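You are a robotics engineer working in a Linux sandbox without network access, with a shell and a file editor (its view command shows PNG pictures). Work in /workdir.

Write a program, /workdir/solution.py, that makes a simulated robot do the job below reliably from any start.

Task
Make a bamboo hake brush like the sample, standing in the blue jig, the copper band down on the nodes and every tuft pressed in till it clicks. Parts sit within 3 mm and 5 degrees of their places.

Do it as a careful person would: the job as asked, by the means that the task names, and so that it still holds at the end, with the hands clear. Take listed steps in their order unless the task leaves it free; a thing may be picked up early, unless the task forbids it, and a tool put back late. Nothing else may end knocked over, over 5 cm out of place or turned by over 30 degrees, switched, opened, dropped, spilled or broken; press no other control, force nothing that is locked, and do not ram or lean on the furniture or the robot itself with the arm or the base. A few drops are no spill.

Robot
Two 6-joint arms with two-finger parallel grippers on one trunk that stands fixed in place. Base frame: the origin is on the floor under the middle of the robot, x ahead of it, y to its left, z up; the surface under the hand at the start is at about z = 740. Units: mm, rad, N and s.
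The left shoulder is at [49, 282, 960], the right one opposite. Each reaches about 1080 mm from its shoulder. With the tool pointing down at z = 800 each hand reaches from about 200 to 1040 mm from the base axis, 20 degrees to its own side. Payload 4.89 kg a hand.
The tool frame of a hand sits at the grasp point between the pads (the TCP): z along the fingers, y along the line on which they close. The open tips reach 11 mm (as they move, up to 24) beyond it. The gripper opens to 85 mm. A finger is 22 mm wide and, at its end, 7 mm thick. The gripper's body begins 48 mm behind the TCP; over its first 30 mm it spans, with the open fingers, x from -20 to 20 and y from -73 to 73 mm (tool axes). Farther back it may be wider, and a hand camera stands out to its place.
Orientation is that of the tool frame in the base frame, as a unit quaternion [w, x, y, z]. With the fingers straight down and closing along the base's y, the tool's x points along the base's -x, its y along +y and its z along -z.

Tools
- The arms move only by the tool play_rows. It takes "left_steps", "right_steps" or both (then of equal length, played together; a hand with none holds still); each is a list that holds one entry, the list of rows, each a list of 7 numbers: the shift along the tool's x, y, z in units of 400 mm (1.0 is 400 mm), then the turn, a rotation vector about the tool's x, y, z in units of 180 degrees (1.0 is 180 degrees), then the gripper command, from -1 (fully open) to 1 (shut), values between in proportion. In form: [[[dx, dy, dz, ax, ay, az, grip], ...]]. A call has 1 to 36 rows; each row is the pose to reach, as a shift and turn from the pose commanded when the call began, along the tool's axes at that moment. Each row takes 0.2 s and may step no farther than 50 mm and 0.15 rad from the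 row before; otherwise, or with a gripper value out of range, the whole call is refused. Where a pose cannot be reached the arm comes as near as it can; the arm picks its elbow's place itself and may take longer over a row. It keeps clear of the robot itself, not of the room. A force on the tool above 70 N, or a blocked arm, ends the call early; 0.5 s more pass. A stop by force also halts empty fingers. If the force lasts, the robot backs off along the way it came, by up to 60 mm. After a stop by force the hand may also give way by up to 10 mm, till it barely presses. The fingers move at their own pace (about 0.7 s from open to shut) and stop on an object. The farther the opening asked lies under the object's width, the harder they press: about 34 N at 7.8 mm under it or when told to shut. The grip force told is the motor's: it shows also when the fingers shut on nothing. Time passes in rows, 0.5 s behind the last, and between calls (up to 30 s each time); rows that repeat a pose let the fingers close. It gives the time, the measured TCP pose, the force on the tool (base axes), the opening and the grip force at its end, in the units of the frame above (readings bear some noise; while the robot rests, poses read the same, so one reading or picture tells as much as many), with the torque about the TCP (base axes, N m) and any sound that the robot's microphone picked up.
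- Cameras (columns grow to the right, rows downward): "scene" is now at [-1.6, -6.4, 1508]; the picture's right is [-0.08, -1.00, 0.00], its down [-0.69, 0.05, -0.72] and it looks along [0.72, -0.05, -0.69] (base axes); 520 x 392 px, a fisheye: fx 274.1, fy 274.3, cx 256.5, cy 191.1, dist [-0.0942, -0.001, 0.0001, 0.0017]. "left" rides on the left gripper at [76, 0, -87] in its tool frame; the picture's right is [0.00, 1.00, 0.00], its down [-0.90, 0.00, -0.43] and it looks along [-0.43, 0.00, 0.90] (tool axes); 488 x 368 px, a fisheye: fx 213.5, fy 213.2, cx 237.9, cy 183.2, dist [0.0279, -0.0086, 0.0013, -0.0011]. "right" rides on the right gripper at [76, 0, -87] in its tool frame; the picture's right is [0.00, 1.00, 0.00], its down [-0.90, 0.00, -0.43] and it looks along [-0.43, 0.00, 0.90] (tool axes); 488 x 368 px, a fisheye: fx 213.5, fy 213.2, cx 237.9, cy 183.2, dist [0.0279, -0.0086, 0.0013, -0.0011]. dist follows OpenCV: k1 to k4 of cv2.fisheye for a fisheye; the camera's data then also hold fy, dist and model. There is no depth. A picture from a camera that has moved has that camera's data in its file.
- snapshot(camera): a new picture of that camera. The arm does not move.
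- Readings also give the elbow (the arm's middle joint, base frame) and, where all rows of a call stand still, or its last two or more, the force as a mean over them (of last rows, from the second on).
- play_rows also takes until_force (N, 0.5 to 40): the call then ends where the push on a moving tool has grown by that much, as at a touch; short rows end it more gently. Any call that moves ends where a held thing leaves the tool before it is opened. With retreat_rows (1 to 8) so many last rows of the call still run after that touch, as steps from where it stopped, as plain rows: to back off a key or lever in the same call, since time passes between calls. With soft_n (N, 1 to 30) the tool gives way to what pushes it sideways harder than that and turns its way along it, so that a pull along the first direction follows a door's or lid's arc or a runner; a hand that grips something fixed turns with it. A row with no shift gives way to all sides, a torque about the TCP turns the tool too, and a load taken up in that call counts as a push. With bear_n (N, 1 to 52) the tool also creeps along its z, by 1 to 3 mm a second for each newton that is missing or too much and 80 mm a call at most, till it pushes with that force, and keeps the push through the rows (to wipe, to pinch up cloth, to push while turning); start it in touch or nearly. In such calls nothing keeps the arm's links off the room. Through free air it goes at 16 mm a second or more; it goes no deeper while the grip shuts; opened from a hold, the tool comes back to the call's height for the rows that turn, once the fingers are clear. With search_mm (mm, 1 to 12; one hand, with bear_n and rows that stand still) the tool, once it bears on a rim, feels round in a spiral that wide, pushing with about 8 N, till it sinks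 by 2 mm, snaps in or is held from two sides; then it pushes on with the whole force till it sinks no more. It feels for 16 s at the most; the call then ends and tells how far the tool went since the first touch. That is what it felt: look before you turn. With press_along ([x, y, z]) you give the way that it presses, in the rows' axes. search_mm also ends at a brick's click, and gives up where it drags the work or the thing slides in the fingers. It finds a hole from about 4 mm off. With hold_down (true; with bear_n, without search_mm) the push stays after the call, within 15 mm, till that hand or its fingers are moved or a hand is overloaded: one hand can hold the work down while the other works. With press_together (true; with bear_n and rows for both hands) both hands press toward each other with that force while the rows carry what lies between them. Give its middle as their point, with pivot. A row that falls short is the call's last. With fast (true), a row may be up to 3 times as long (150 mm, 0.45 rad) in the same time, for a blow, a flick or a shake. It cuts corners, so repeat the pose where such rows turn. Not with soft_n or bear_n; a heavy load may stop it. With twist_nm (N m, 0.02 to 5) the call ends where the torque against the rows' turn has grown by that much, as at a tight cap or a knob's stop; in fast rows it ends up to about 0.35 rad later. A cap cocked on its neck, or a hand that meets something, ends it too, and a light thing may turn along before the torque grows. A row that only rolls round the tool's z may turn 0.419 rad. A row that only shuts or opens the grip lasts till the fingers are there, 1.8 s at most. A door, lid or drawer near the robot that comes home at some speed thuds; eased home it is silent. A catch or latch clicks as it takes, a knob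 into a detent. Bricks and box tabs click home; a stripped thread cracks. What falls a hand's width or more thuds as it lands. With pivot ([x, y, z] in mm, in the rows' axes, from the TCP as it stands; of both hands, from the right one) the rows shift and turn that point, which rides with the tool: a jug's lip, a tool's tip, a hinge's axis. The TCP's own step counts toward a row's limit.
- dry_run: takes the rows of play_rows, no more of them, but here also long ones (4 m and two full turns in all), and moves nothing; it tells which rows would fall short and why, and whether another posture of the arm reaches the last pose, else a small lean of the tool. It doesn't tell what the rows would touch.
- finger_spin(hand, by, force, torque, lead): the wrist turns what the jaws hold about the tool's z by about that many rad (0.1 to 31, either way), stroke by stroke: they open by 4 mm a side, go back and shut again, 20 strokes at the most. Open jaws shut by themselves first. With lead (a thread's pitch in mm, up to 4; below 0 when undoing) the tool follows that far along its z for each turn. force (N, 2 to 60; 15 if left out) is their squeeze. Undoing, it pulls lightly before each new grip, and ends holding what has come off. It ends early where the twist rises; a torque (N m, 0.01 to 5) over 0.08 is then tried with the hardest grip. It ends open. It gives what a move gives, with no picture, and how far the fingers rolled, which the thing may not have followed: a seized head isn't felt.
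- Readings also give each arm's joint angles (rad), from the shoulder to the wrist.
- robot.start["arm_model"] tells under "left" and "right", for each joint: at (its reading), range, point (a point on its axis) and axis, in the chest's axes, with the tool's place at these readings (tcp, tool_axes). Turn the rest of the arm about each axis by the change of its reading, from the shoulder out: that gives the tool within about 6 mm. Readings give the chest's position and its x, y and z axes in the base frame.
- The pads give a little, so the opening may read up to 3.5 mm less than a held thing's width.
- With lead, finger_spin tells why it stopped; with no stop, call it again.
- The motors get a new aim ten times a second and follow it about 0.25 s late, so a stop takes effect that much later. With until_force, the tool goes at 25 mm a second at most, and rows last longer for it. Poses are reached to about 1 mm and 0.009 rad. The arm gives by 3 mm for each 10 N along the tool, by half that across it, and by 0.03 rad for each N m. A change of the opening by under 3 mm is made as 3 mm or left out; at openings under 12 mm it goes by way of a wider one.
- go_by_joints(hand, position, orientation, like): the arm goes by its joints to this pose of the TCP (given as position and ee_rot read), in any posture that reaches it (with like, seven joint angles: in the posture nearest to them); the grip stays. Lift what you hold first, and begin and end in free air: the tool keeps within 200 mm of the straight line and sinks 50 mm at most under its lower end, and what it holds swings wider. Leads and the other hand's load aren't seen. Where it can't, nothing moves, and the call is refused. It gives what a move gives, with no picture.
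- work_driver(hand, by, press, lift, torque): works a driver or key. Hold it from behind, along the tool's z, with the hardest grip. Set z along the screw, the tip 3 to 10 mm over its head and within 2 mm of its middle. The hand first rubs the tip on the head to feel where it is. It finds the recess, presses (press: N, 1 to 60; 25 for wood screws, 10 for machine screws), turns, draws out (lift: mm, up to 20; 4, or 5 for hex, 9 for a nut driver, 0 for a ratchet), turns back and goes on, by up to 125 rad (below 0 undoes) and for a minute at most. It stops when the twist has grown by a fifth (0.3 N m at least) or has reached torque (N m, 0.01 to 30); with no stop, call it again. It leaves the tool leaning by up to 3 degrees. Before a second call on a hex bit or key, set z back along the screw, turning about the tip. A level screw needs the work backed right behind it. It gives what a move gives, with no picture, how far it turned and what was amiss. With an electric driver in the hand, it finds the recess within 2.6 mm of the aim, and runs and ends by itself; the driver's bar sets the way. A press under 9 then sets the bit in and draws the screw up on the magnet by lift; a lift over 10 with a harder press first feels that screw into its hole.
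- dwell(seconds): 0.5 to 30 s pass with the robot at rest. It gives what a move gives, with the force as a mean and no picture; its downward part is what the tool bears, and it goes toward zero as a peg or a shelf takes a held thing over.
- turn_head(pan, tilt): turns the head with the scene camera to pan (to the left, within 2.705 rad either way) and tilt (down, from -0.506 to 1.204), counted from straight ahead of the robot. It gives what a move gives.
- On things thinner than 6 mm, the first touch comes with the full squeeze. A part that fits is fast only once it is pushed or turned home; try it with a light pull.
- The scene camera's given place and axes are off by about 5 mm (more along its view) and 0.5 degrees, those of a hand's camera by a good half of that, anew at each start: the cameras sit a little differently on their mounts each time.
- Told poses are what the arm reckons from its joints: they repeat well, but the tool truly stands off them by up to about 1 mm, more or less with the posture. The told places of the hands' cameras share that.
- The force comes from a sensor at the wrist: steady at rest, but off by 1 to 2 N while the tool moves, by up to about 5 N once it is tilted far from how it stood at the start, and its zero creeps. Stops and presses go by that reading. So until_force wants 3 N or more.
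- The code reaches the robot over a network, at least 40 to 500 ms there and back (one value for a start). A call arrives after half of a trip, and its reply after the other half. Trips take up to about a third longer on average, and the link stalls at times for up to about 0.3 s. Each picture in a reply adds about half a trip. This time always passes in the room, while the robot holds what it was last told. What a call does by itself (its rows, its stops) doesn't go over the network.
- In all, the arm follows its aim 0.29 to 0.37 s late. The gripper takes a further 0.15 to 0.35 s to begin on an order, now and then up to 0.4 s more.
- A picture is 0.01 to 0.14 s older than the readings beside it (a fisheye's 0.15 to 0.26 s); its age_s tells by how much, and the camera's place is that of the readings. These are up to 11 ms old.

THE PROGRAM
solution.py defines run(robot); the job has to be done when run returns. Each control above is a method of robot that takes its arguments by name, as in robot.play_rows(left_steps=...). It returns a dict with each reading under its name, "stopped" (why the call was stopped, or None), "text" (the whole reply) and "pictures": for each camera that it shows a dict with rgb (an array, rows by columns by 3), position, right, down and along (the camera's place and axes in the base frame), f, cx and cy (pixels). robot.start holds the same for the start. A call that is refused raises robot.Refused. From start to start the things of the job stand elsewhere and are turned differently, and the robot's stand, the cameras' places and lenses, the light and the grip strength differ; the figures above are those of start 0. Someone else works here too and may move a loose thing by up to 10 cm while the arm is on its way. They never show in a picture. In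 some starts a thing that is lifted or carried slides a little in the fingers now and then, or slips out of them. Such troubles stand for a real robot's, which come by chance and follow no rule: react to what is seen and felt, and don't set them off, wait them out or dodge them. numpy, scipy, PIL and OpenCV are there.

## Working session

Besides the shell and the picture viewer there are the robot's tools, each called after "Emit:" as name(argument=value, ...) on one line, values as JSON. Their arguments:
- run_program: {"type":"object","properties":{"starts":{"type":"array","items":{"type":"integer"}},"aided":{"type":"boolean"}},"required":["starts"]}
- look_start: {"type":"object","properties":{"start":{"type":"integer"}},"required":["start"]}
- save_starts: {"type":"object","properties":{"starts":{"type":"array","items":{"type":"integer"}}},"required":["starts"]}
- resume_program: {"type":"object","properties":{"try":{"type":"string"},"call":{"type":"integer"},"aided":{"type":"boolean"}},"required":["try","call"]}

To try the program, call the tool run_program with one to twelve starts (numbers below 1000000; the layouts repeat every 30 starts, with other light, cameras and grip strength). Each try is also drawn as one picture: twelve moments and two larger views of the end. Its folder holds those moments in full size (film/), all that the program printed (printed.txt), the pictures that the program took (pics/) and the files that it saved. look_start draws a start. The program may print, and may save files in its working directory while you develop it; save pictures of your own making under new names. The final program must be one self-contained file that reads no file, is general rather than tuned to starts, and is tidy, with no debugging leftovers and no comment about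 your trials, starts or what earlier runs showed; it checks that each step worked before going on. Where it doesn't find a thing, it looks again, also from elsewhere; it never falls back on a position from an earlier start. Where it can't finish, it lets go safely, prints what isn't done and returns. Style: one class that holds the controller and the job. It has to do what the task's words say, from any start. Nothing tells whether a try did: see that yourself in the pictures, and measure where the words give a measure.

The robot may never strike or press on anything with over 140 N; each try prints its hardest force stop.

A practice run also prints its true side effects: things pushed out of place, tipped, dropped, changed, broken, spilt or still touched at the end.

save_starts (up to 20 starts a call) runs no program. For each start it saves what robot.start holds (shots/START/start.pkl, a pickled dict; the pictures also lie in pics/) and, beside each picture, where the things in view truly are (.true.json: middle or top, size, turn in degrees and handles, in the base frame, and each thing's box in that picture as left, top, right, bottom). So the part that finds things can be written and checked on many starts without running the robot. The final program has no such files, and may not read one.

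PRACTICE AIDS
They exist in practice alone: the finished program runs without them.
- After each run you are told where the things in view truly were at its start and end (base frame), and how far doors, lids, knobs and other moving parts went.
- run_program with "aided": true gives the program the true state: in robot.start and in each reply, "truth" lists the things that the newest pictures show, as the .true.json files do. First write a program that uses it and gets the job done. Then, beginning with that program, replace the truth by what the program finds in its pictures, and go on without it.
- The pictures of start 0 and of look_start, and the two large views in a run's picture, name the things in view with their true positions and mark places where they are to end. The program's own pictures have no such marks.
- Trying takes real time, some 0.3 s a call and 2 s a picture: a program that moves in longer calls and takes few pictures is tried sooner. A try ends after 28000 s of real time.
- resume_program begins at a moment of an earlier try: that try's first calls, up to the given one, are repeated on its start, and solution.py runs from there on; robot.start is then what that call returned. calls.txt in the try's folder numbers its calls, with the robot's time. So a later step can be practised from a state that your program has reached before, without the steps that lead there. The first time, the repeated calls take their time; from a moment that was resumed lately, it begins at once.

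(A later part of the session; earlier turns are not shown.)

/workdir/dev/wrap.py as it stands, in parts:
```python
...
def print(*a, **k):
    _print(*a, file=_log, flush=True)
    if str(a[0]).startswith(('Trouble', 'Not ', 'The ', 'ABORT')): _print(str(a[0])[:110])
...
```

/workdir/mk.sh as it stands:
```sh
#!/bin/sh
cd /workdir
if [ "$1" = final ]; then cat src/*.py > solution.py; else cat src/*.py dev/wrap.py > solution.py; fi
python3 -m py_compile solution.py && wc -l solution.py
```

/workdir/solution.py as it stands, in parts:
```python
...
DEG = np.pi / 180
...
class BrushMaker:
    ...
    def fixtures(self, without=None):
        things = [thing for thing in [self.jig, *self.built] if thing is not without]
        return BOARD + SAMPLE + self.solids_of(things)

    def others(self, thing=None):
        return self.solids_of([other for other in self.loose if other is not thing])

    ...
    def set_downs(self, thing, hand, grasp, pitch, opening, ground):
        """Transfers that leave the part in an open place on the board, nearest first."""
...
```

```bash
cd /workdir && sed -n 800,1150p solution.py
```

```text
            rim, bore = (light(middle + 60 * UP + CORNERS[::2] * (out, out, 0)) for out in (3.9, 2))
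            right = (np.median(rim) - bore.min() > 0.22) == (axis[2] > 0)
        else:
            lines = [light(middle + 6.5 * UP + np.outer(node + np.arange(-4, 4.1, 0.5), axis))
                     for node in (NODE, -NODE)]
            dips = [(line[0] + line[-1]) / 2 - line.min() for line in lines]
            right = dips[0] > dips[1]
        return pose if right else pose @ frame(turn=(0, np.pi, 0))

    def measure(self, thing, views):
        """Updates the pose of a resting thing from close pictures, the first from above it."""
        def judged(pose):
            return self.judge(kind, [pose], views[-1:], around, taken)(pose)[:2]

        kind, around = thing.kind, self.fixtures() + self.others(thing)
        taken = widened(self.others(thing), 1)
        # A lying part also fits fairly well further along itself, above all the bar with its holes.
        ahead = thing.pose[:3, PARTS[kind].half.argmax()] * (1, 1, 0)
        starts = [nudged(thing.pose, along * ahead) for along in (ROW[1:4] if ahead.any() else [0])]
        verdict, heights = self.judge(kind, starts, views, around, taken), self.supports(around)
        pose = max((self.align_at_rest(kind, verdict, start, heights) for start in starts),
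                   key=lambda option: verdict(option)[0] * (1 - distance(option, thing.pose) / 200))
        score, share = judged(pose)
        if len(views) == 1:
            for rival in self.find(kind, views, self.guesses(kind, views, around), around):
                own, portion = judged(rival.pose)
                if share < LEAST_SHARE[kind] or (distance(rival.pose, pose) < 60 and own > 1.4 * score):
                    pose, score, share = rival.pose, own, portion
        if share < LEAST_SHARE[kind] * (1 if len(views) == 1 else 0.75):
            self.loose = [other for other in self.loose if other is not thing]
            raise RuntimeError(f'the {kind} is not where it was')
        if kind == 'pipe':
            pose = self.end_for_end(pose, views[0])
        ways = self.freedoms(kind, pose)
        thing.pose = self.sharpen(kind, pose, pose, views, around, ways, [2] * len(ways))

    def patches(self, kind, view, around):
        """Rays to the patches of the part's colour that the parts around do not account for."""
        eye = self.eye(view)
        mask = np.uint8(view.chance[KEY_COLOURS[kind]] > 0.5)
        if kind != 'tuft':
            mask = cv2.morphologyEx(mask, cv2.MORPH_OPEN, np.ones((2, 2)))
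        pixels = np.argwhere(mask)[:, ::-1]
        lookalikes = STANDS if kind == 'pipe' else []
        known = widened(parts_among(around) + self.fingers_in(view) + lookalikes, 3)
        hidden = self.trace(known, eye[:3, 3], self.rays(view, eye, pixels))[1] >= 0
        mask[tuple(pixels[hidden | ~self.in_picture(view, pixels)].T[::-1])] = 0
        _, _, stats, centres = cv2.connectedComponentsWithStats(mask)
        areas, centres = stats[1:, cv2.CC_STAT_AREA], centres[1:]
        order = [k for k in np.argsort(-areas) if areas[k] >= (5 if kind == 'tuft' else 40)]
        rays = self.rays(view, eye, centres[order])
        return rays[rays[:, 2] < -0.35][:8]

    def guesses(self, kind, views, around):
        """Groups of poses at rest, each of which would show the part at a patch of its colour."""
        part = PARTS[kind]
        key = next(s.pose[:3, 3] for s in part.solids if s.face == KEY_COLOURS[kind]) * UP
        heights, groups = self.supports(around), []
        for view in views:
            origin = self.eye(view)[:3, 3]
            for ray, (turn, span, supports) in product(self.patches(kind, view, around), STANCES[kind]):
                stance = frame(turn=np.array(turn) * DEG)
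                for support in supports:
                    level = support + self.half_height(kind, stance) + apply(stance, key)[2]
                    point = origin + ray * (level - origin[2]) / ray[2]
                    if any(turn == other and norm(point - place) < 6 for other, place, _ in groups):
                        continue
                    poses = [nudged(stance, turn=yaw * DEG * UP) for yaw in range(0, span, 15)]
                    rests = [self.settled(kind, placed(p, point - apply(p, key)), heights) for p in poses]
                    groups.append((turn, point, [p for p in rests if norm(apply(p, key) - point) < 7.5]))
        return [poses for _, _, poses in groups if poses]

    def stands_out(self, kind, pose, views, around, taken):
        """Whether the colour ends on both sides of the part, as it does not on a large patch."""
        shifts = [(2 * PARTS[kind].half[0] + 8) * np.array([np.cos(a), np.sin(a), 0])
                  for a in np.arange(4) * np.pi / 4]
        pairs = [[nudged(pose, shift), nudged(pose, -shift)] for shift in shifts]
        verdict = self.judge(kind, sum(pairs, []), views, around, taken)
        return any(max(verdict(other)[1] for other in pair) < 0.7 * LEAST_SHARE[kind]
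                   for pair in pairs)

    def find(self, kind, views, groups, around):
        """The parts of this kind that the pictures show near the groups of poses, best first."""
        known, heights, offers = parts_among(around), self.supports(around), []
        for poses in groups:
            verdict = self.judge(kind, poses, views, around, known)
            pose = max(poses, key=lambda option: verdict(option)[0])
            if verdict(pose)[1] > 0.45 * LEAST_SHARE[kind]:
                verdict = self.judge(kind, [pose], views, around, known)
                pose = self.align_at_rest(kind, verdict, pose, heights)
                offers.append((verdict(pose)[0], pose))
        found = []
        for score, pose in sorted(offers, key=lambda offer: -offer[0]):
            if score > 0 and all(distance(pose, other.pose) > 11 for other in found):
                taken = known + widened(self.solids_of(found), 1)
                own, share, size = self.judge(kind, [pose], views, around, taken)(pose)
                _, key_share, key_size = self.judge(kind, [pose], views, around, taken,
                                                    [KEY_COLOURS[kind]])(pose)
                if (own > 0.4 * score and share > LEAST_SHARE[kind] and size > 80
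                        and key_share > 0.2 and key_share * key_size > 8
                        and self.stands_out(kind, pose, views, around, taken)):
                    found.append(thing_at(kind, pose))
        return found

    # ---- Planning ----

    def ground(self, solids):
        """Height maps of the solids: for the fingers at each fit, for the body, and for room."""
        tall = [solid for solid in solids if solid.pose[2, 3] > 60]
        return SimpleNamespace(fingers=[self.height_map(solids, margin) for _, margin in FITS],
                               body=self.height_map(solids, 6),
                               room=np.maximum(self.height_map(solids, 28), self.height_map(tall, 85)))

    def has_room(self, hand, tool, opening, fit, ground):
        reaches, _, wrist = self.posture(hand, tool)
        if opening not in self.skins:
            solids = self.gripper(opening)
            self.skins[opening] = self.skin(solids[:4], 3), self.skin(solids[4:], 9)
        fingers, body = self.skins[opening]
        return (reaches and self.clearance(ground.fingers[fit], apply(tool, fingers)) > 1
                and self.clearance(ground.body, np.vstack([apply(tool, body), wrist])) > 5)

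    def holds(self, kind, level):
        """Where fingers can close on a part at rest: their heading, its width, offsets and effort.

        The offsets are from the part's middle along the pads. A lying tuft is best taken by its
        hair, but where there is no room beside it, from end to end.
        """
        part, standing = PARTS[kind], self.half_height(kind, level) > 20
        if standing and part.solids[0].round:
            return [(heading * DEG, part.width, offset, abs(offset) / 4)
                    for heading in range(-180, 180, 15) for offset in (0, 5, -5)]
        holds = []
        for axis, sign in product(range(3), (1, -1)):
            if part.half[axis] < 30 and abs(level[2, axis]) < 0.5:
                heading = np.arctan2(-sign * level[0, axis], sign * level[1, axis])
                endwise = part.half[axis] > 20
                best, reach = 0, 6 if standing or endwise else part.half.max() - 6
                if kind == 'tuft' and not endwise:
                    best, reach = 10 * level[:3, 2] @ downward(heading)[:3, 0], 18
                holds += [(heading, 2 * part.half[axis], best + step, abs(step) / 4 + 25 * endwise)
                          for step in (0, 6, -6, 12, -12, 18, -18, 28, -28, 36, -36, 48, -48)
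                          if abs(step) <= reach]
        return holds

    def grasps(self, thing, ground, pitches, plain=False):
        """Ways to take the part, easiest first: hand, tool in the part's frame, pitch, opening."""
        def effort(option):
            hand, (heading, _, _, awkward), pitch, depth, fit = option
            return (8 * hands.index(hand) + abs(wrapped(heading - usual)) / 2 + awkward
                    + pitches.index(pitch) + (depths[0] - depth) / 2 + 2.5 * fit)

        kind, part = thing.kind, PARTS[thing.kind]
        level = self.levelled(kind, thing.pose)
        top, middle = self.half_height(kind, level), level[:3, 3]
        standing = top > 20
        depths = [part.depth, max(part.depth - 6, 12)] if standing else [min(part.depth, 2 * top - 1.5)]
        usual = SEAT_HEADINGS[kind][0] * DEG if standing else heading_of(self.aim())
        hands = self.hands_for(middle)
        holds = [hold for hold in self.holds(kind, level) if not (plain and hold[2])]
        options = product(hands, holds, pitches, depths, range(len(FITS)))
        for hand, (heading, width, offset, _), pitch, depth, fit in sorted(options, key=effort):
            tool = downward(heading, pitch * DEG)
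            pad = (0, 0, TIP - 10) if standing else (-7 * np.sign(round(tool[2, 0], 3)), 0, TIP - 3)
            position = middle + offset * downward(heading)[:3, 0] - tool[:3, :3] @ pad
            opening = width + 2 * FITS[fit][0]
            position[2] = level[2, 3] + top - depth - TIP * tool[2, 2] + 11 * abs(tool[2, 0])
            grasp = inv(level) @ placed(tool, position)
            if self.has_room(hand, thing.pose @ grasp, opening, fit, ground):
                yield hand, grasp, pitch, opening

    def set_downs(self, thing, hand, grasp, pitch, opening, ground):
        """Transfers that leave the part in an open place on the board, nearest first."""
        spots = np.array(list(product(range(-140, 141, 20), range(-420, 421, 35), [0])), float)
        spots = spots[self.height_at(ground.room, spots) == 0]
        ranges = norm((spots - thing.pose[:3, 3])[:, :2], axis=1)
        start = heading_of(thing.pose @ grasp)
        headings = sorted(np.arange(-180, 180, 45) * DEG, key=lambda h: abs(wrapped(h - start)))
        outline = CORNERS * PARTS[thing.kind].half
        for spot, heading in product(spots[np.argsort(ranges + 500 * (ranges < 30))[:40]], headings):
            goal = downward(heading, pitch * DEG) @ inv(grasp)
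            goal = placed(goal, spot + self.half_height(thing.kind, goal) * UP)
            if ((self.height_at(ground.room, apply(goal, outline)) <= 0).all()
                    and self.has_room(hand, goal @ grasp, opening, 0, ground)):
                yield Transfer(hand, grasp, opening, goal, False)

    def direct(self, thing, seat, ground):
        """A transfer straight into the seat, if there is one."""
        if self.flips_needed(thing.kind, thing.pose):
            return None
        for hand, grasp, _, opening in self.grasps(thing, ground, (0,), plain=True):
            start = heading_of(thing.pose @ grasp)
            for heading in sorted(SEAT_HEADINGS[thing.kind], key=lambda h: abs(h * DEG - start)):
                goal = placed(downward(heading * DEG) @ inv(grasp), seat[:3, 3])
                if self.posture(hand, goal @ grasp)[0]:
                    return Transfer(hand, grasp, opening, goal, True)
        return None

    def flips(self, thing, now, later):
        """Transfers that bring the part a quarter turn nearer to upright."""
        needed = self.flips_needed(thing.kind, thing.pose)
        grasps = self.grasps(thing, now, (-45, -60, 45, 30, -30, 60)) if needed else ()
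        for hand, grasp, pitch, opening in islice(grasps, 30):
            after = pitch - 90 * np.sign(pitch)
            if self.flips_needed(thing.kind, downward(0, after * DEG) @ inv(grasp)) < needed:
                yield from islice(self.set_downs(thing, hand, grasp, after, opening, later), 6)

    def shifts(self, thing, now, later):
        """Transfers that only move the part to an open place."""
        for way in islice(self.grasps(thing, now, (0, 20, -20, 35, -35, 50, -50, 58, -58)), 6):
            yield from islice(self.set_downs(thing, *way, later), 24)

    def route(self, thing, seat, now, later):
        """The first transfer on a way that ends with the part in its seat, or None."""
        transfer = self.direct(thing, seat, later)
        if transfer:
            return transfer
        for transfer in chain(islice(self.flips(thing, now or later, later), 12),
                              self.shifts(thing, now, later) if now else ()):
            if self.route(thing_at(thing.kind, self.levelled(thing.kind, transfer.goal)), seat, None, later):
                return transfer
        return None

    def choose(self, things, seat, coming=()):
        """One of the things and its next transfer; failing that, a neighbour to move away.

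        The solids that are coming will stand in the way of all but this transfer.
        """
        def grounds(thing, extra):
            solids = self.fixtures() + self.others(thing)
            now = self.ground(solids)
            return now, self.ground(solids + extra) if extra else now

        maps = [grounds(thing, list(coming)) for thing in things]
        direct = [(thing, self.direct(thing, seat, later)) for thing, (_, later) in zip(things, maps)]
        direct = [(thing, transfer) for thing, transfer in direct if transfer]
        if direct:
            return min(direct, key=lambda pair: distance(pair[0].pose, seat) - 100 * pair[1].opening)
        for thing, (now, later) in zip(things, maps):
            transfer = self.route(thing, seat, now, later)
            if transfer:
                return thing, transfer
        for thing in things:
            surroundings = box('wood', (*thing.pose[:2, 3], 0), (85, 85, 1))
            for other in sorted(self.loose, key=lambda other: distance(other.pose, thing.pose)):
                if other is not thing and distance(other.pose, thing.pose) < 110:
                    for transfer in self.shifts(other, *grounds(other, [surroundings, *coming])):
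                        return other, transfer
        raise RuntimeError(f'no room to take a {things[0].kind}')
    # ---- Getting to know the bench ----

    def shift_board(self, jig):
        """Moves the working hand's idea of the board to a jig seen at this pose."""
        yaw = wrapped(2 * np.arctan2(jig[1, 0], jig[0, 0])) / 2
        self.board[self.hand] = self.board[self.hand] @ frame(jig[:3, 3] - JIG[:3, 3], yaw * UP)

    def find_jig(self):
        floor = [box('wood', (0, 0, -5), (900, 1200, 5))]
        for x, y in ((-40, 60), (-40, -120), (-40, 260), (-220, 60), (80, 60), (-220, 300)):
            self.travel(self.camera_over((x, y * SIDES[self.hand], 320), 0), 85)
            views = [self.look()]
            jigs = self.find('jig', views, self.guesses('jig', views, floor), floor)
            if jigs:
                self.shift_board(jigs[0].pose)
                self.board = dict.fromkeys(SIDES, self.board[self.hand])
                return
        raise RuntimeError('the jig is nowhere to be seen')

    def calibrate(self):
        """Learns from the jig how the hand's camera sits and where this arm reckons the board."""
        hand, side = self.hand, SIDES[self.hand]
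        views = []
        for heading, height in ((90, 290), (90, 172), (0, 172), (-90, 172)):
            self.travel(self.camera_over((0, 0, height), side * heading * DEG), 85)
            views.append(self.look())

        over = placed(self.aim(), (26, 0, 26 + TIP + 9))
        self.travel(over, 0)
        if not self.play(self.path((nudged(over, -20 * UP), 1.6)), touch=4):
            raise RuntimeError('the jig was not felt where it was seen')
        self.shift_board(nudged(JIG, (self.tool()[2, 3] - 26 - SHUT_TIP) * UP))

        def model(view, values):
            return (self.eye(view) @ frame(values[:3], values[3:6] / 100),
                    nudged(JIG, (*values[6:8], 0), values[8] / 100 * UP))

        ways = np.diag([1, 1, 1, 0, 0, 0.01])[[0, 1, 2, 5]]
        poses = [self.align(self.judge('jig', [JIG], [view], BOARD), JIG, ways) for view in views]
        for _ in range(3):
            matches = [(view, self.match_edges(view, 'jig', pose, BOARD))
                       for view, pose in zip(views, poses)]
            if min(len(match[0]) for _, match in matches) < 80:
                raise RuntimeError("the jig's edges are not clear to see")
            values = self.solve(model, matches, [4, 4, 4, 0.7, 0.7, 0.7, 9, 9, 3], 0.08)
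            self.mount[hand] = self.mount[hand] @ frame(values[:3], values[3:6] / 100)
            self.shift_board(model(views[0], values)[1])
            poses = [JIG] * len(views)
        return views

    def look_from(self, x, y, heading=0):
        """A wide picture from over this place, if a hand can get there."""
        for hand, turn in product(self.hands_for(np.array([x, y, 0])), (heading, 0, 90, -90)):
            tool = self.camera_over((x, y, 300), turn * DEG)
            if self.posture(hand, tool)[0]:
                self.use(hand)
                self.travel(tool, 85)
                return [self.look()]
        return []

    def take_stock(self, views):
        """Renews the list of loose parts from the pictures; tells whether none is missing."""
        def lacking(kind):
            return PARTS[kind].count - sum(thing.kind == kind for thing in self.built + self.loose)

        def add(kind, groups):
            found = self.find(kind, views, groups, self.fixtures() + self.others())
            new = [thing for thing in found
                   if all(distance(thing.pose, other.pose) > 11 for other in self.loose + self.built)]
            self.loose += new[:lacking(kind)]

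        def in_sight(pose, limit):
            return any(norm((self.eye(view) - pose)[:2, 3]) < limit for view in views)

        former = [(thing.kind, thing.pose) for thing in self.loose if in_sight(thing.pose, 150)]
        self.loose = [thing for thing in self.loose if not in_sight(thing.pose, 150)]
        kinds = ('band', 'bar', 'tuft', 'pipe')
        for kind in filter(lacking, kinds):
            add(kind, [[pose] for name, pose in former + RACK_SLOTS + self.vacancies()[:1]
                       if name == kind and in_sight(pose, 330)])
        for kind in filter(lacking, kinds):
            add(kind, self.guesses(kind, views, self.fixtures() + self.others()))
        return not any(map(lacking, kinds))

    def search(self, near, views=()):
        """Looks from more and more places round this one until every loose part is found."""
        views = list(views)
        places = sorted(product((-270, -140, 50, 200), range(-560, 561, 160)),
                        key=lambda place: np.hypot(place[0] + 30 - near[0], place[1] - near[1]))
        for place in places:
            new = self.look_from(*place)
            views += new
            if new and len(views) > 1 and self.take_stock(views[-4:]):
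                return
        raise RuntimeError('a part is nowhere to be seen')

    def survey(self):
        self.use('left')
        self.find_jig()
        self.unexplored = [box('wood', (0, 0, 0), (900, 1200, 57)),
                           box('wood', (-40, 244, 0), (10, 106, 125))]
        views = []
```

```bash
cd /workdir && sed -n 1150,1484p solution.py
```

```text
        views = []
        for hand, places in LOOKOUTS.items():
            self.use(hand)
            views += self.calibrate()[:1]
            for place in places:
                views += self.look_from(*place)
        if not self.take_stock(views):
            self.search((0, 0), views)
        self.unexplored = []
        return True

    # ---- Handling a part ----

    def look_down_on(self, thing, heading):
        """A close picture from above the thing; an upright pipe needs some of its side to show."""
        x, y, z = thing.pose[:3, 3]
        top = z + self.half_height(thing.kind, thing.pose)
        for share in (1, 0.6, 0.3, 0)[int(top - z > 55):]:
            tool = self.camera_over((x, y, top + 130), heading, share)
            if self.posture(self.hand, tool)[0]:
                break
        heights = self.height_map(self.fixtures() + self.others(), 9)
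        gap = self.clearance(heights, apply(tool, self.skin(self.gripper(45), 12))) - 11
        self.travel(nudged(tool, max(-gap, 0) * UP), 45)
        return self.look()

    def pick(self, thing, transfer):
        kind, part, grasp = thing.kind, PARTS[thing.kind], transfer.grasp
        self.use(transfer.hand)
        planned = thing.pose
        views = [self.look_down_on(thing, heading_of(planned @ grasp))]
        self.measure(thing, views)
        if distance(thing.pose, planned) > 5 or angle_between(thing.pose, planned) > 12 * DEG:
            return False
        self.travel(nudged(thing.pose @ grasp, (part.depth + 14) * UP), transfer.opening)
        views.append(self.look())
        self.measure(thing, views)
        if distance(thing.pose, planned) > 6:
            return False

        tool = thing.pose @ grasp
        over = placed(tool, (*tool[:2, 3], self.aim()[2, 3] - 6))
        if self.play(self.path((over, 5), (tool, 5), (tool, 5)), touch=5):
            raise RuntimeError(f'the fingers met something on their way to the {kind}')
        miss = apply(inv(self.tool()), tool[:3, 3]) * (1, 0, 1)
        self.set_opening(0)
        width = transfer.opening - 2 * FITS[0][0], transfer.opening - 2 * FITS[-1][0]
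        if not width[0] - 4 < self.width() < width[1] + 2:
            self.set_opening(transfer.opening)
            raise RuntimeError(f'the fingers did not close on the {kind}')
        self.loose = [other for other in self.loose if other is not thing]
        self.held = SimpleNamespace(kind=kind, pose=frame(miss) @ inv(grasp), width=self.width(),
                                    opening=transfer.opening, slid=False)
        return True

    def after_slide(self, view, expected):
        """The held part's pose, changed if the picture shows it to have slid or swung.

        Either moves the part's ends along the line that runs between the fingers in the picture.
        The new pose must fit better both by the colours on that line and by the edges across it.
        """
        def along_line(values):
            return np.mean([map_coordinates(values, (rows, columns + shift), order=1)
                            for shift in range(-2, 3)], 0)

        def slid(drop, swing):
            return frame(pad - drop * UP, swing * DEG * tool[:3, 1]) @ frame(-pad) @ expected

        def scores(option):
            index = self.trace(moved(solids, slid(*option)), eye[:3, 3], rays)[1]
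            fit = evidence[index, range(len(rows))].sum() / 2 - 0.04 * norm(option)
            return fit, fit - 6 * smooth[1:][np.diff(index) != 0].sum() * (kind != 'tuft')

        kind, tool, eye = self.held.kind, self.tool(), self.eye(view)
        key, solids, pad = KEY_COLOURS[kind], PARTS[kind].solids, apply(tool, (TIP - 10) * UP)
        near, far = self.project(view, eye, apply(tool, np.outer((-5, 115), UP)))
        rows = np.arange(0.15, 0.79, 0.5 / len(view.light)) * len(view.light)
        columns = near[0] + (rows - near[1]) * (far[0] - near[0]) / (far[1] - near[1])
        rays = self.rays(view, eye, np.column_stack([columns, rows]))

        alike = [solid for solid in self.fixtures() + self.others() if solid.face == key]
        telling = self.trace(widened(alike, 2), eye[:3, 3], rays)[1] < 0
        chance, light = along_line(view.chance[key]), along_line(view.light)
        darker = np.average(light, weights=chance ** 4 + 1e-9) - light
        signs = {key: np.minimum(2 * chance - (1.5 if kind == 'tuft' else 1), telling),
                 'hole': np.clip(2 * darker - 0.5, -0.3, 1)}
        evidence = np.array([signs.get(solid.face, 0 * rows) for solid in solids] + [0 * rows])
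        slopes = [np.gradient(np.log(along_line(channel) + 8)) for channel in cv2.split(view.image)]
        smooth = np.maximum(1 - maximum_filter1d(norm(slopes, axis=0), 3) / 0.07, 0)

        options = list(product(range(-5, 24), np.arange(-16, 16.1, 0.5)))
        table = np.array([scores(option) for option in options])
        firm = np.max([scores(option) for option in product((-1, 0, 1), (-0.5, 0, 0.5))], 0)
        if (table.max(0) < firm + (3 if tool[2, 2] < -0.9 else 6)).any():
            return expected
        self.held.slid = True
        return slid(*options[table[:, 1].argmax()])

    def check_held(self, view):
        """Gives the held part's pose as the picture shows it, and notes how it lies in the fingers."""
        kind, tool = self.held.kind, self.tool()
        part, pose = PARTS[kind], self.after_slide(view, tool @ self.held.pose)
        x, y, z = tool[:3, :3].T
        swing = y / part.half.max()
        arm = pose[:3, 3] - apply(tool, (TIP - 10) * UP)
        ways = np.array([[*z, 0, 0, 0], [*np.cross(swing, arm), *swing], [*x, 0, 0, 0], [*y, 0, 0, 0]])
        spreads = (0.2, 0.2, 0.2, 0.3) if part.solids[0].round else (0.3, 0.3, 1, 0.6)
        pose = self.sharpen(kind, pose, pose, [view], self.fixtures() + self.others(), ways, spreads)
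        self.held.pose = inv(tool) @ pose
        return pose

    def hover(self, goal, offset):
        """Holds the part, turned like the goal, at an offset from it; gives a picture and its pose."""
        for _ in range(3):
            self.travel(nudged(goal, offset) @ inv(self.held.pose))
            view = self.look()
            pose = self.check_held(view)
            if angle_between(pose, goal) < 1.2 * DEG:
                break
        return view, pose

    def let_go(self):
        """Eases off whatever the part presses on, opens the fingers and gives the part."""
        held, self.held = self.held, None
        thing = thing_at(held.kind, self.tool() @ held.pose)
        eased = nudged(self.aim(), np.clip(self.force()[2] - 2, 0, 20) / 2 * UP)
        self.play([eased] * 2)
        self.set_opening(held.opening)
        return thing

    def set_down(self, goal):
        _, pose = self.hover(goal, 22 * UP)
        down = nudged(self.aim(), goal[:3, 3] - pose[:3, 3])
        self.play(self.path((nudged(down, 7 * UP), 5), (nudged(down, -40 * UP), 1.2)), touch=3)
        thing = self.let_go()
        thing.pose = placed(self.levelled(thing.kind, goal), (*thing.pose[:2, 3], goal[2, 3]))
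        self.loose.append(thing)

    def target(self, kind, seat, view):
        """Where the seat truly is, going by what the picture shows of the parts under it."""
        pipes = [thing for thing in self.built if thing.kind == 'pipe']
        if kind == 'band':
            place = np.mean([pipe.pose[:3, 3] for pipe in pipes], 0)
        elif kind == 'tuft':
            pipe = min(pipes, key=lambda thing: distance(thing.pose, seat))
            self.remeasure(pipe, view)
            place = apply(pipe.pose, 60 * UP)
        else:
            base = self.built[0] if self.built else self.jig
            self.remeasure(base, view)
            place = min(apply(base.pose, np.outer(ROW, (0, 1, 0))),
                        key=lambda hole: abs(hole[1] - seat[1, 3]))
        return np.array([*place[:2], seat[2, 3]])

    def remeasure(self, thing, view):
        """Updates where a part stands in the brush; a pipe may lean about its foot."""
        around = self.fixtures(thing) + self.others()
        if self.held:
            around += moved(PARTS[self.held.kind].solids, self.tool() @ self.held.pose)
        ways = self.freedoms(thing.kind, thing.pose)
        if thing.kind == 'pipe':
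            ways = np.array([[0.5, 0, 0, 0, 1 / 120, 0], [0, 0.5, 0, -1 / 120, 0, 0]])
        verdict = self.judge(thing.kind, [thing.pose], [view], around)
        pose = self.align(verdict, thing.pose, ways, (1, 0.5))
        thing.pose = self.sharpen(thing.kind, thing.pose, pose, [view], around, ways, [1.2] * len(ways))
        return verdict(thing.pose)[1]

    def insert(self, home):
        """Lowers the part until it is stopped; tells whether the tool is then at its home pose."""
        def height():
            return self.tool()[2, 3] - home[2, 3]

        joint, rod_like = JOINTS[self.held.kind], PARTS[self.held.kind].solids[0].round
        over = nudged(home, (joint.entry + 3.5) * UP)
        if height() < joint.entry + 14:
            over = nudged(home, max(joint.entry + 3.5, height() + 3) * UP)
            self.play(self.path((placed(over, (*self.aim()[:2, 3], over[2, 3])), 5)))
        mouth, end = nudged(home, (joint.entry - 3) * UP), nudged(home, -9 * UP)
        self.play(self.path((over, 5), (over, 5), (mouth, 1.6), (nudged(home, 4 * UP), 5), (end, 1.6)),
                  touch=4)
        if 2.5 < height() < joint.entry - (1 if rod_like else 6):
            self.play(self.path((end, 2)), touch=8)
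        return abs(height()) < joint.leeway

    def press(self, depth, force):
        """Pushes down with up to this force; tells whether there has been a click."""
        before = self.clicks
        self.play(self.path((nudged(self.aim(), -depth * UP), 1.6)), touch=force)
        return self.clicks > before

    def press_top(self, tuft):
        """Presses a tuft home with the shut fingers, which cannot slide down it as a grip can."""
        x, y, z = tuft.pose[:3, 3]
        over = placed(downward(heading_of(self.aim())), (x, y, z + PARTS['tuft'].half[2] + SHUT_TIP + 8))
        over = over @ frame((3, 0, 0))
        self.play(self.path((placed(self.aim(), (*self.aim()[:2, 3], over[2, 3] + 6)), 14)))
        self.set_opening(0)
        self.play(self.path((over, 5), (over, 5)))
        return self.press(24, 20) or self.press(20, 28)

    def seat(self, goal):
        kind, joint = self.held.kind, JOINTS[self.held.kind]
        half, clicks = PARTS[kind].half[2], self.clicks
        for number, probe in enumerate(PROBES):
            if number % joint.tries == 0:
                beside = (goal @ inv(self.held.pose))[:3, 0] * joint.aside
                view, pose = self.hover(goal, (joint.entry + joint.hover) * UP + beside)
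                if self.held.slid and self.troubles < 3:
                    raise RuntimeError(f'the {kind} has slid in the fingers and needs a new grip')
                foot = pose[:3, 3] - half * pose[:3, 2] * np.sign(pose[2, 2])
                shift = self.target(kind, goal, view) - half * UP - foot
                home = placed(self.aim(), self.tool()[:3, 3] + shift)
            if self.insert(nudged(home, home[:3, :2] @ probe * (joint.play, joint.play, 0))):
                break
        else:
            raise RuntimeError(f'the {kind} does not go in')
        fast = kind != 'tuft' or self.clicks > clicks or self.press(13, 17)
        thing = self.let_go()
        thing.pose = placed(goal, (*thing.pose[:2, 3], goal[2, 3]))
        if not (fast or self.press_top(thing)):
            self.loose.append(thing)
            raise RuntimeError('the tuft does not click')
        self.built.append(thing)

    # ---- The job ----

    def put_aside(self):
        """Sets what the hand holds down in an open place."""
        thing = thing_at(self.held.kind, self.tool() @ self.held.pose)
        level = self.levelled(thing.kind, thing.pose)
        tool = level @ inv(self.held.pose)
        pitch = np.arctan2(tool[2, 0], -tool[2, 2]) / DEG
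        ground = self.ground(self.fixtures() + self.others())
        for transfer in self.set_downs(thing, self.hand, inv(self.held.pose), pitch, self.held.opening, ground):
            return self.set_down(transfer.goal)
        raise RuntimeError(f'no open place for the {thing.kind}')

    def persist(self, step):
        """Repeats the step until it says that it is done, taking stock anew after any trouble."""
        lost, self.troubles = None, 0
        for _ in range(24):
            try:
                if self.held:
                    self.put_aside()
                elif lost is not None and not self.unexplored:
                    self.search(lost)
                lost = None
                if step():
                    return
            except RuntimeError as trouble:
                print(f'Trouble: {trouble}.')
                lost, self.troubles = self.tool()[:2, 3], self.troubles + 1
                if self.troubles > 7:
                    break
        raise RuntimeError('too much has gone wrong')

    def carry(self, things, seat, coming=()):
        """Makes one transfer; tells whether that has filled the seat."""
        thing, transfer = self.choose(things, seat, coming)
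        if not self.pick(thing, transfer):
            return False
        if transfer.final:
            self.seat(transfer.goal)
        else:
            self.set_down(transfer.goal)
        return transfer.final

    def ready_tufts(self):
        """Stands up or moves a tuft that could not be taken once the brush is in the way."""
        seat = SEATS[-1][1]
        ground = self.ground(self.fixtures() + BRUSH)
        awkward = [thing for thing in self.loose
                   if thing.kind == 'tuft' and not self.direct(thing, seat, ground)]
        if awkward:
            self.carry(awkward, seat, BRUSH)
        return not awkward

    def fill(self):
        """Works towards filling the first vacant seat; tells whether that is done."""
        for kind, seat in self.vacancies()[:1]:
            things = [thing for thing in self.loose if thing.kind == kind]
            if not things:
                raise RuntimeError(f'no {kind} is known')
            if not self.carry(things, seat):
                return False
            if all(name != kind for name, _ in self.vacancies()):
                self.inspect(kind)
        return True

    def inspect(self, kind):
        """Checks that the parts just put in stand in their seats, and notes how they stand."""
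        def unseen(things, view):
            return [thing for thing in things if self.remeasure(thing, view) < 0.8 * LEAST_SHARE[kind]]

        layer = [thing for thing in self.built if thing.kind == kind]
        middle = min(layer, key=lambda thing: abs(thing.pose[1, 3]))
        missing = unseen(layer, self.look_down_on(middle, heading_of(self.aim())))
        for view in self.look_from(-130, 0) if missing else ():
            missing = unseen(missing, view)
        if missing:
            self.built = [thing for thing in self.built if all(thing is not other for other in missing)]
            raise RuntimeError(f'a {kind} is not in its seat')

    def make_brush(self):
        self.persist(self.survey)
        self.persist(self.ready_tufts)
        while self.vacancies():
            self.persist(self.fill)

    def lay_down(self):
        """Lowers what the hand holds straight onto whatever is under it, and lets go."""
        self.play(self.path((nudged(self.aim(), -self.aim()[2, 3] * UP), 4)), touch=3)
        self.loose.append(self.let_go())

    def withdraw(self):
        """Lets go of anything still held and takes the hand out of the way."""
        for step in (self.put_aside, self.lay_down, self.park):
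            try:
                if self.held or step == self.park:
                    step()
            except RuntimeError as trouble:
                print(f'Trouble: {trouble}.')

    def run(self):
        try:
            self.make_brush()
            print('The brush is made.')
        except (RuntimeError, self.robot.Refused) as trouble:
            missing = ', '.join(kind for kind, _ in self.vacancies())
            print(f'Not finished: {trouble}. Still to be put in: {missing}.')
        self.withdraw()


def run(robot):
    BrushMaker(robot).run()
```

```bash
cd /workdir && tail -c 200 src/e_plan.py | cat -A | tail -3; head -2 src/f_job.py | cat -A
echo >> src/e_plan.py
./mk.sh final
awk 'length>110{print FILENAME": "FNR": "length}' solution.py
python3 - <<'E'
import ast,re,collections
src=open('solution.py').read()
t=ast.parse(src)
names=collections.Counter()
for n in ast.walk(t):
    if isinstance(n,ast.Name) and isinstance(n.ctx,ast.Load): names[n.id]+=1
    if isinstance(n,ast.Attribute) and isinstance(n.ctx,ast.Load): names[n.attr]+=1
for n in ast.walk(t):
    if isinstance(n,ast.FunctionDef) and names[n.name]==0: print('unused fn',n.name)
    if isinstance(n,(ast.Import,ast.ImportFrom)):
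        for a in n.names:
            if names[(a.asname or a.name)]==0: print('unused import',a.name)
for n in t.body:
    if isinstance(n,ast.Assign):
        for x in ast.walk(n.targets[0]):
            if isinstance(x,ast.Name) and names[x.id]==0: print('unused const',x.id)
for f in ast.walk(t):
    if isinstance(f,ast.FunctionDef):
        st={x.id for x in ast.walk(f) if isinstance(x,ast.Name) and isinstance(x.ctx,ast.Store)}|{a.arg for a in f.args.args}
        ld={x.id for x in ast.walk(f) if isinstance(x,ast.Name) and isinstance(x.ctx,ast.Load)}
        u=st-ld-{'_','self'}
        if u: print(f.name,u)
print(re.findall(r'truth|open\(|import os|start ?\d|debug|TODO',src))
E
grep -n "print(" solution.py
```

```text
         for transfer in self.shifts(other, *grounds(other, [surroundings, *coming])):$
                        return other, transfer$
        raise RuntimeError(f'no room to take a {things[0].kind}')$
    # ---- Getting to know the bench ----$
$
1485 solution.py
solution.py: 1384: 112
unused fn __init__
[]
1401:                print(f'Trouble: {trouble}.')
1472:                print(f'Trouble: {trouble}.')
1477:            print('The brush is made.')
1480:            print(f'Not finished: {trouble}. Still to be put in: {missing}.')
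```

```bash
cd /workdir && python3 - <<'E'
p='src/f_job.py'
s=open(p).read()
a="""        tool = level @ inv(self.held.pose)
        pitch = np.arctan2(tool[2, 0], -tool[2, 2]) / DEG
        ground = self.ground(self.fixtures() + self.others())
        for transfer in self.set_downs(thing, self.hand, inv(self.held.pose), pitch, self.held.opening, ground):
"""
b="""        grasp = inv(self.held.pose)
        tool = level @ grasp
        pitch = np.arctan2(tool[2, 0], -tool[2, 2]) / DEG
        ground = self.ground(self.fixtures() + self.others())
        for transfer in self.set_downs(thing, self.hand, grasp, pitch, self.held.opening, ground):
"""
assert s.count(a)==1
open(p,'w').write(s.replace(a,b))
E
./mk.sh final; awk 'length>108{print FNR": "length}' solution.py; cp solution.py /workdir/dev/final_020.py; md5sum solution.py; ls runs | sed 's/.*start//' | sort -n | uniq | tr '\n' ' '; ls shots | sort -n | tr '\n' ' '
```

```text
1486 solution.py
632: 109
1019: 109
84c258bdb1c6c811decdd21e7f866962  solution.py
0 1 3 4 5 6 7 9 10 11 12 13 14 15 16 17 20 21 22 23 24 25 26 27 28 29 120 121 122 127 128 130 131 133 136 138 139 146 213 214 215 216 219 222 224 227 230 234 237 239 0 1 2 3 4 5 6 7 8 9 10 11 12 13 14 15 16 17 18 19 20 21 22 23 24 25 26 27 28 29 
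```

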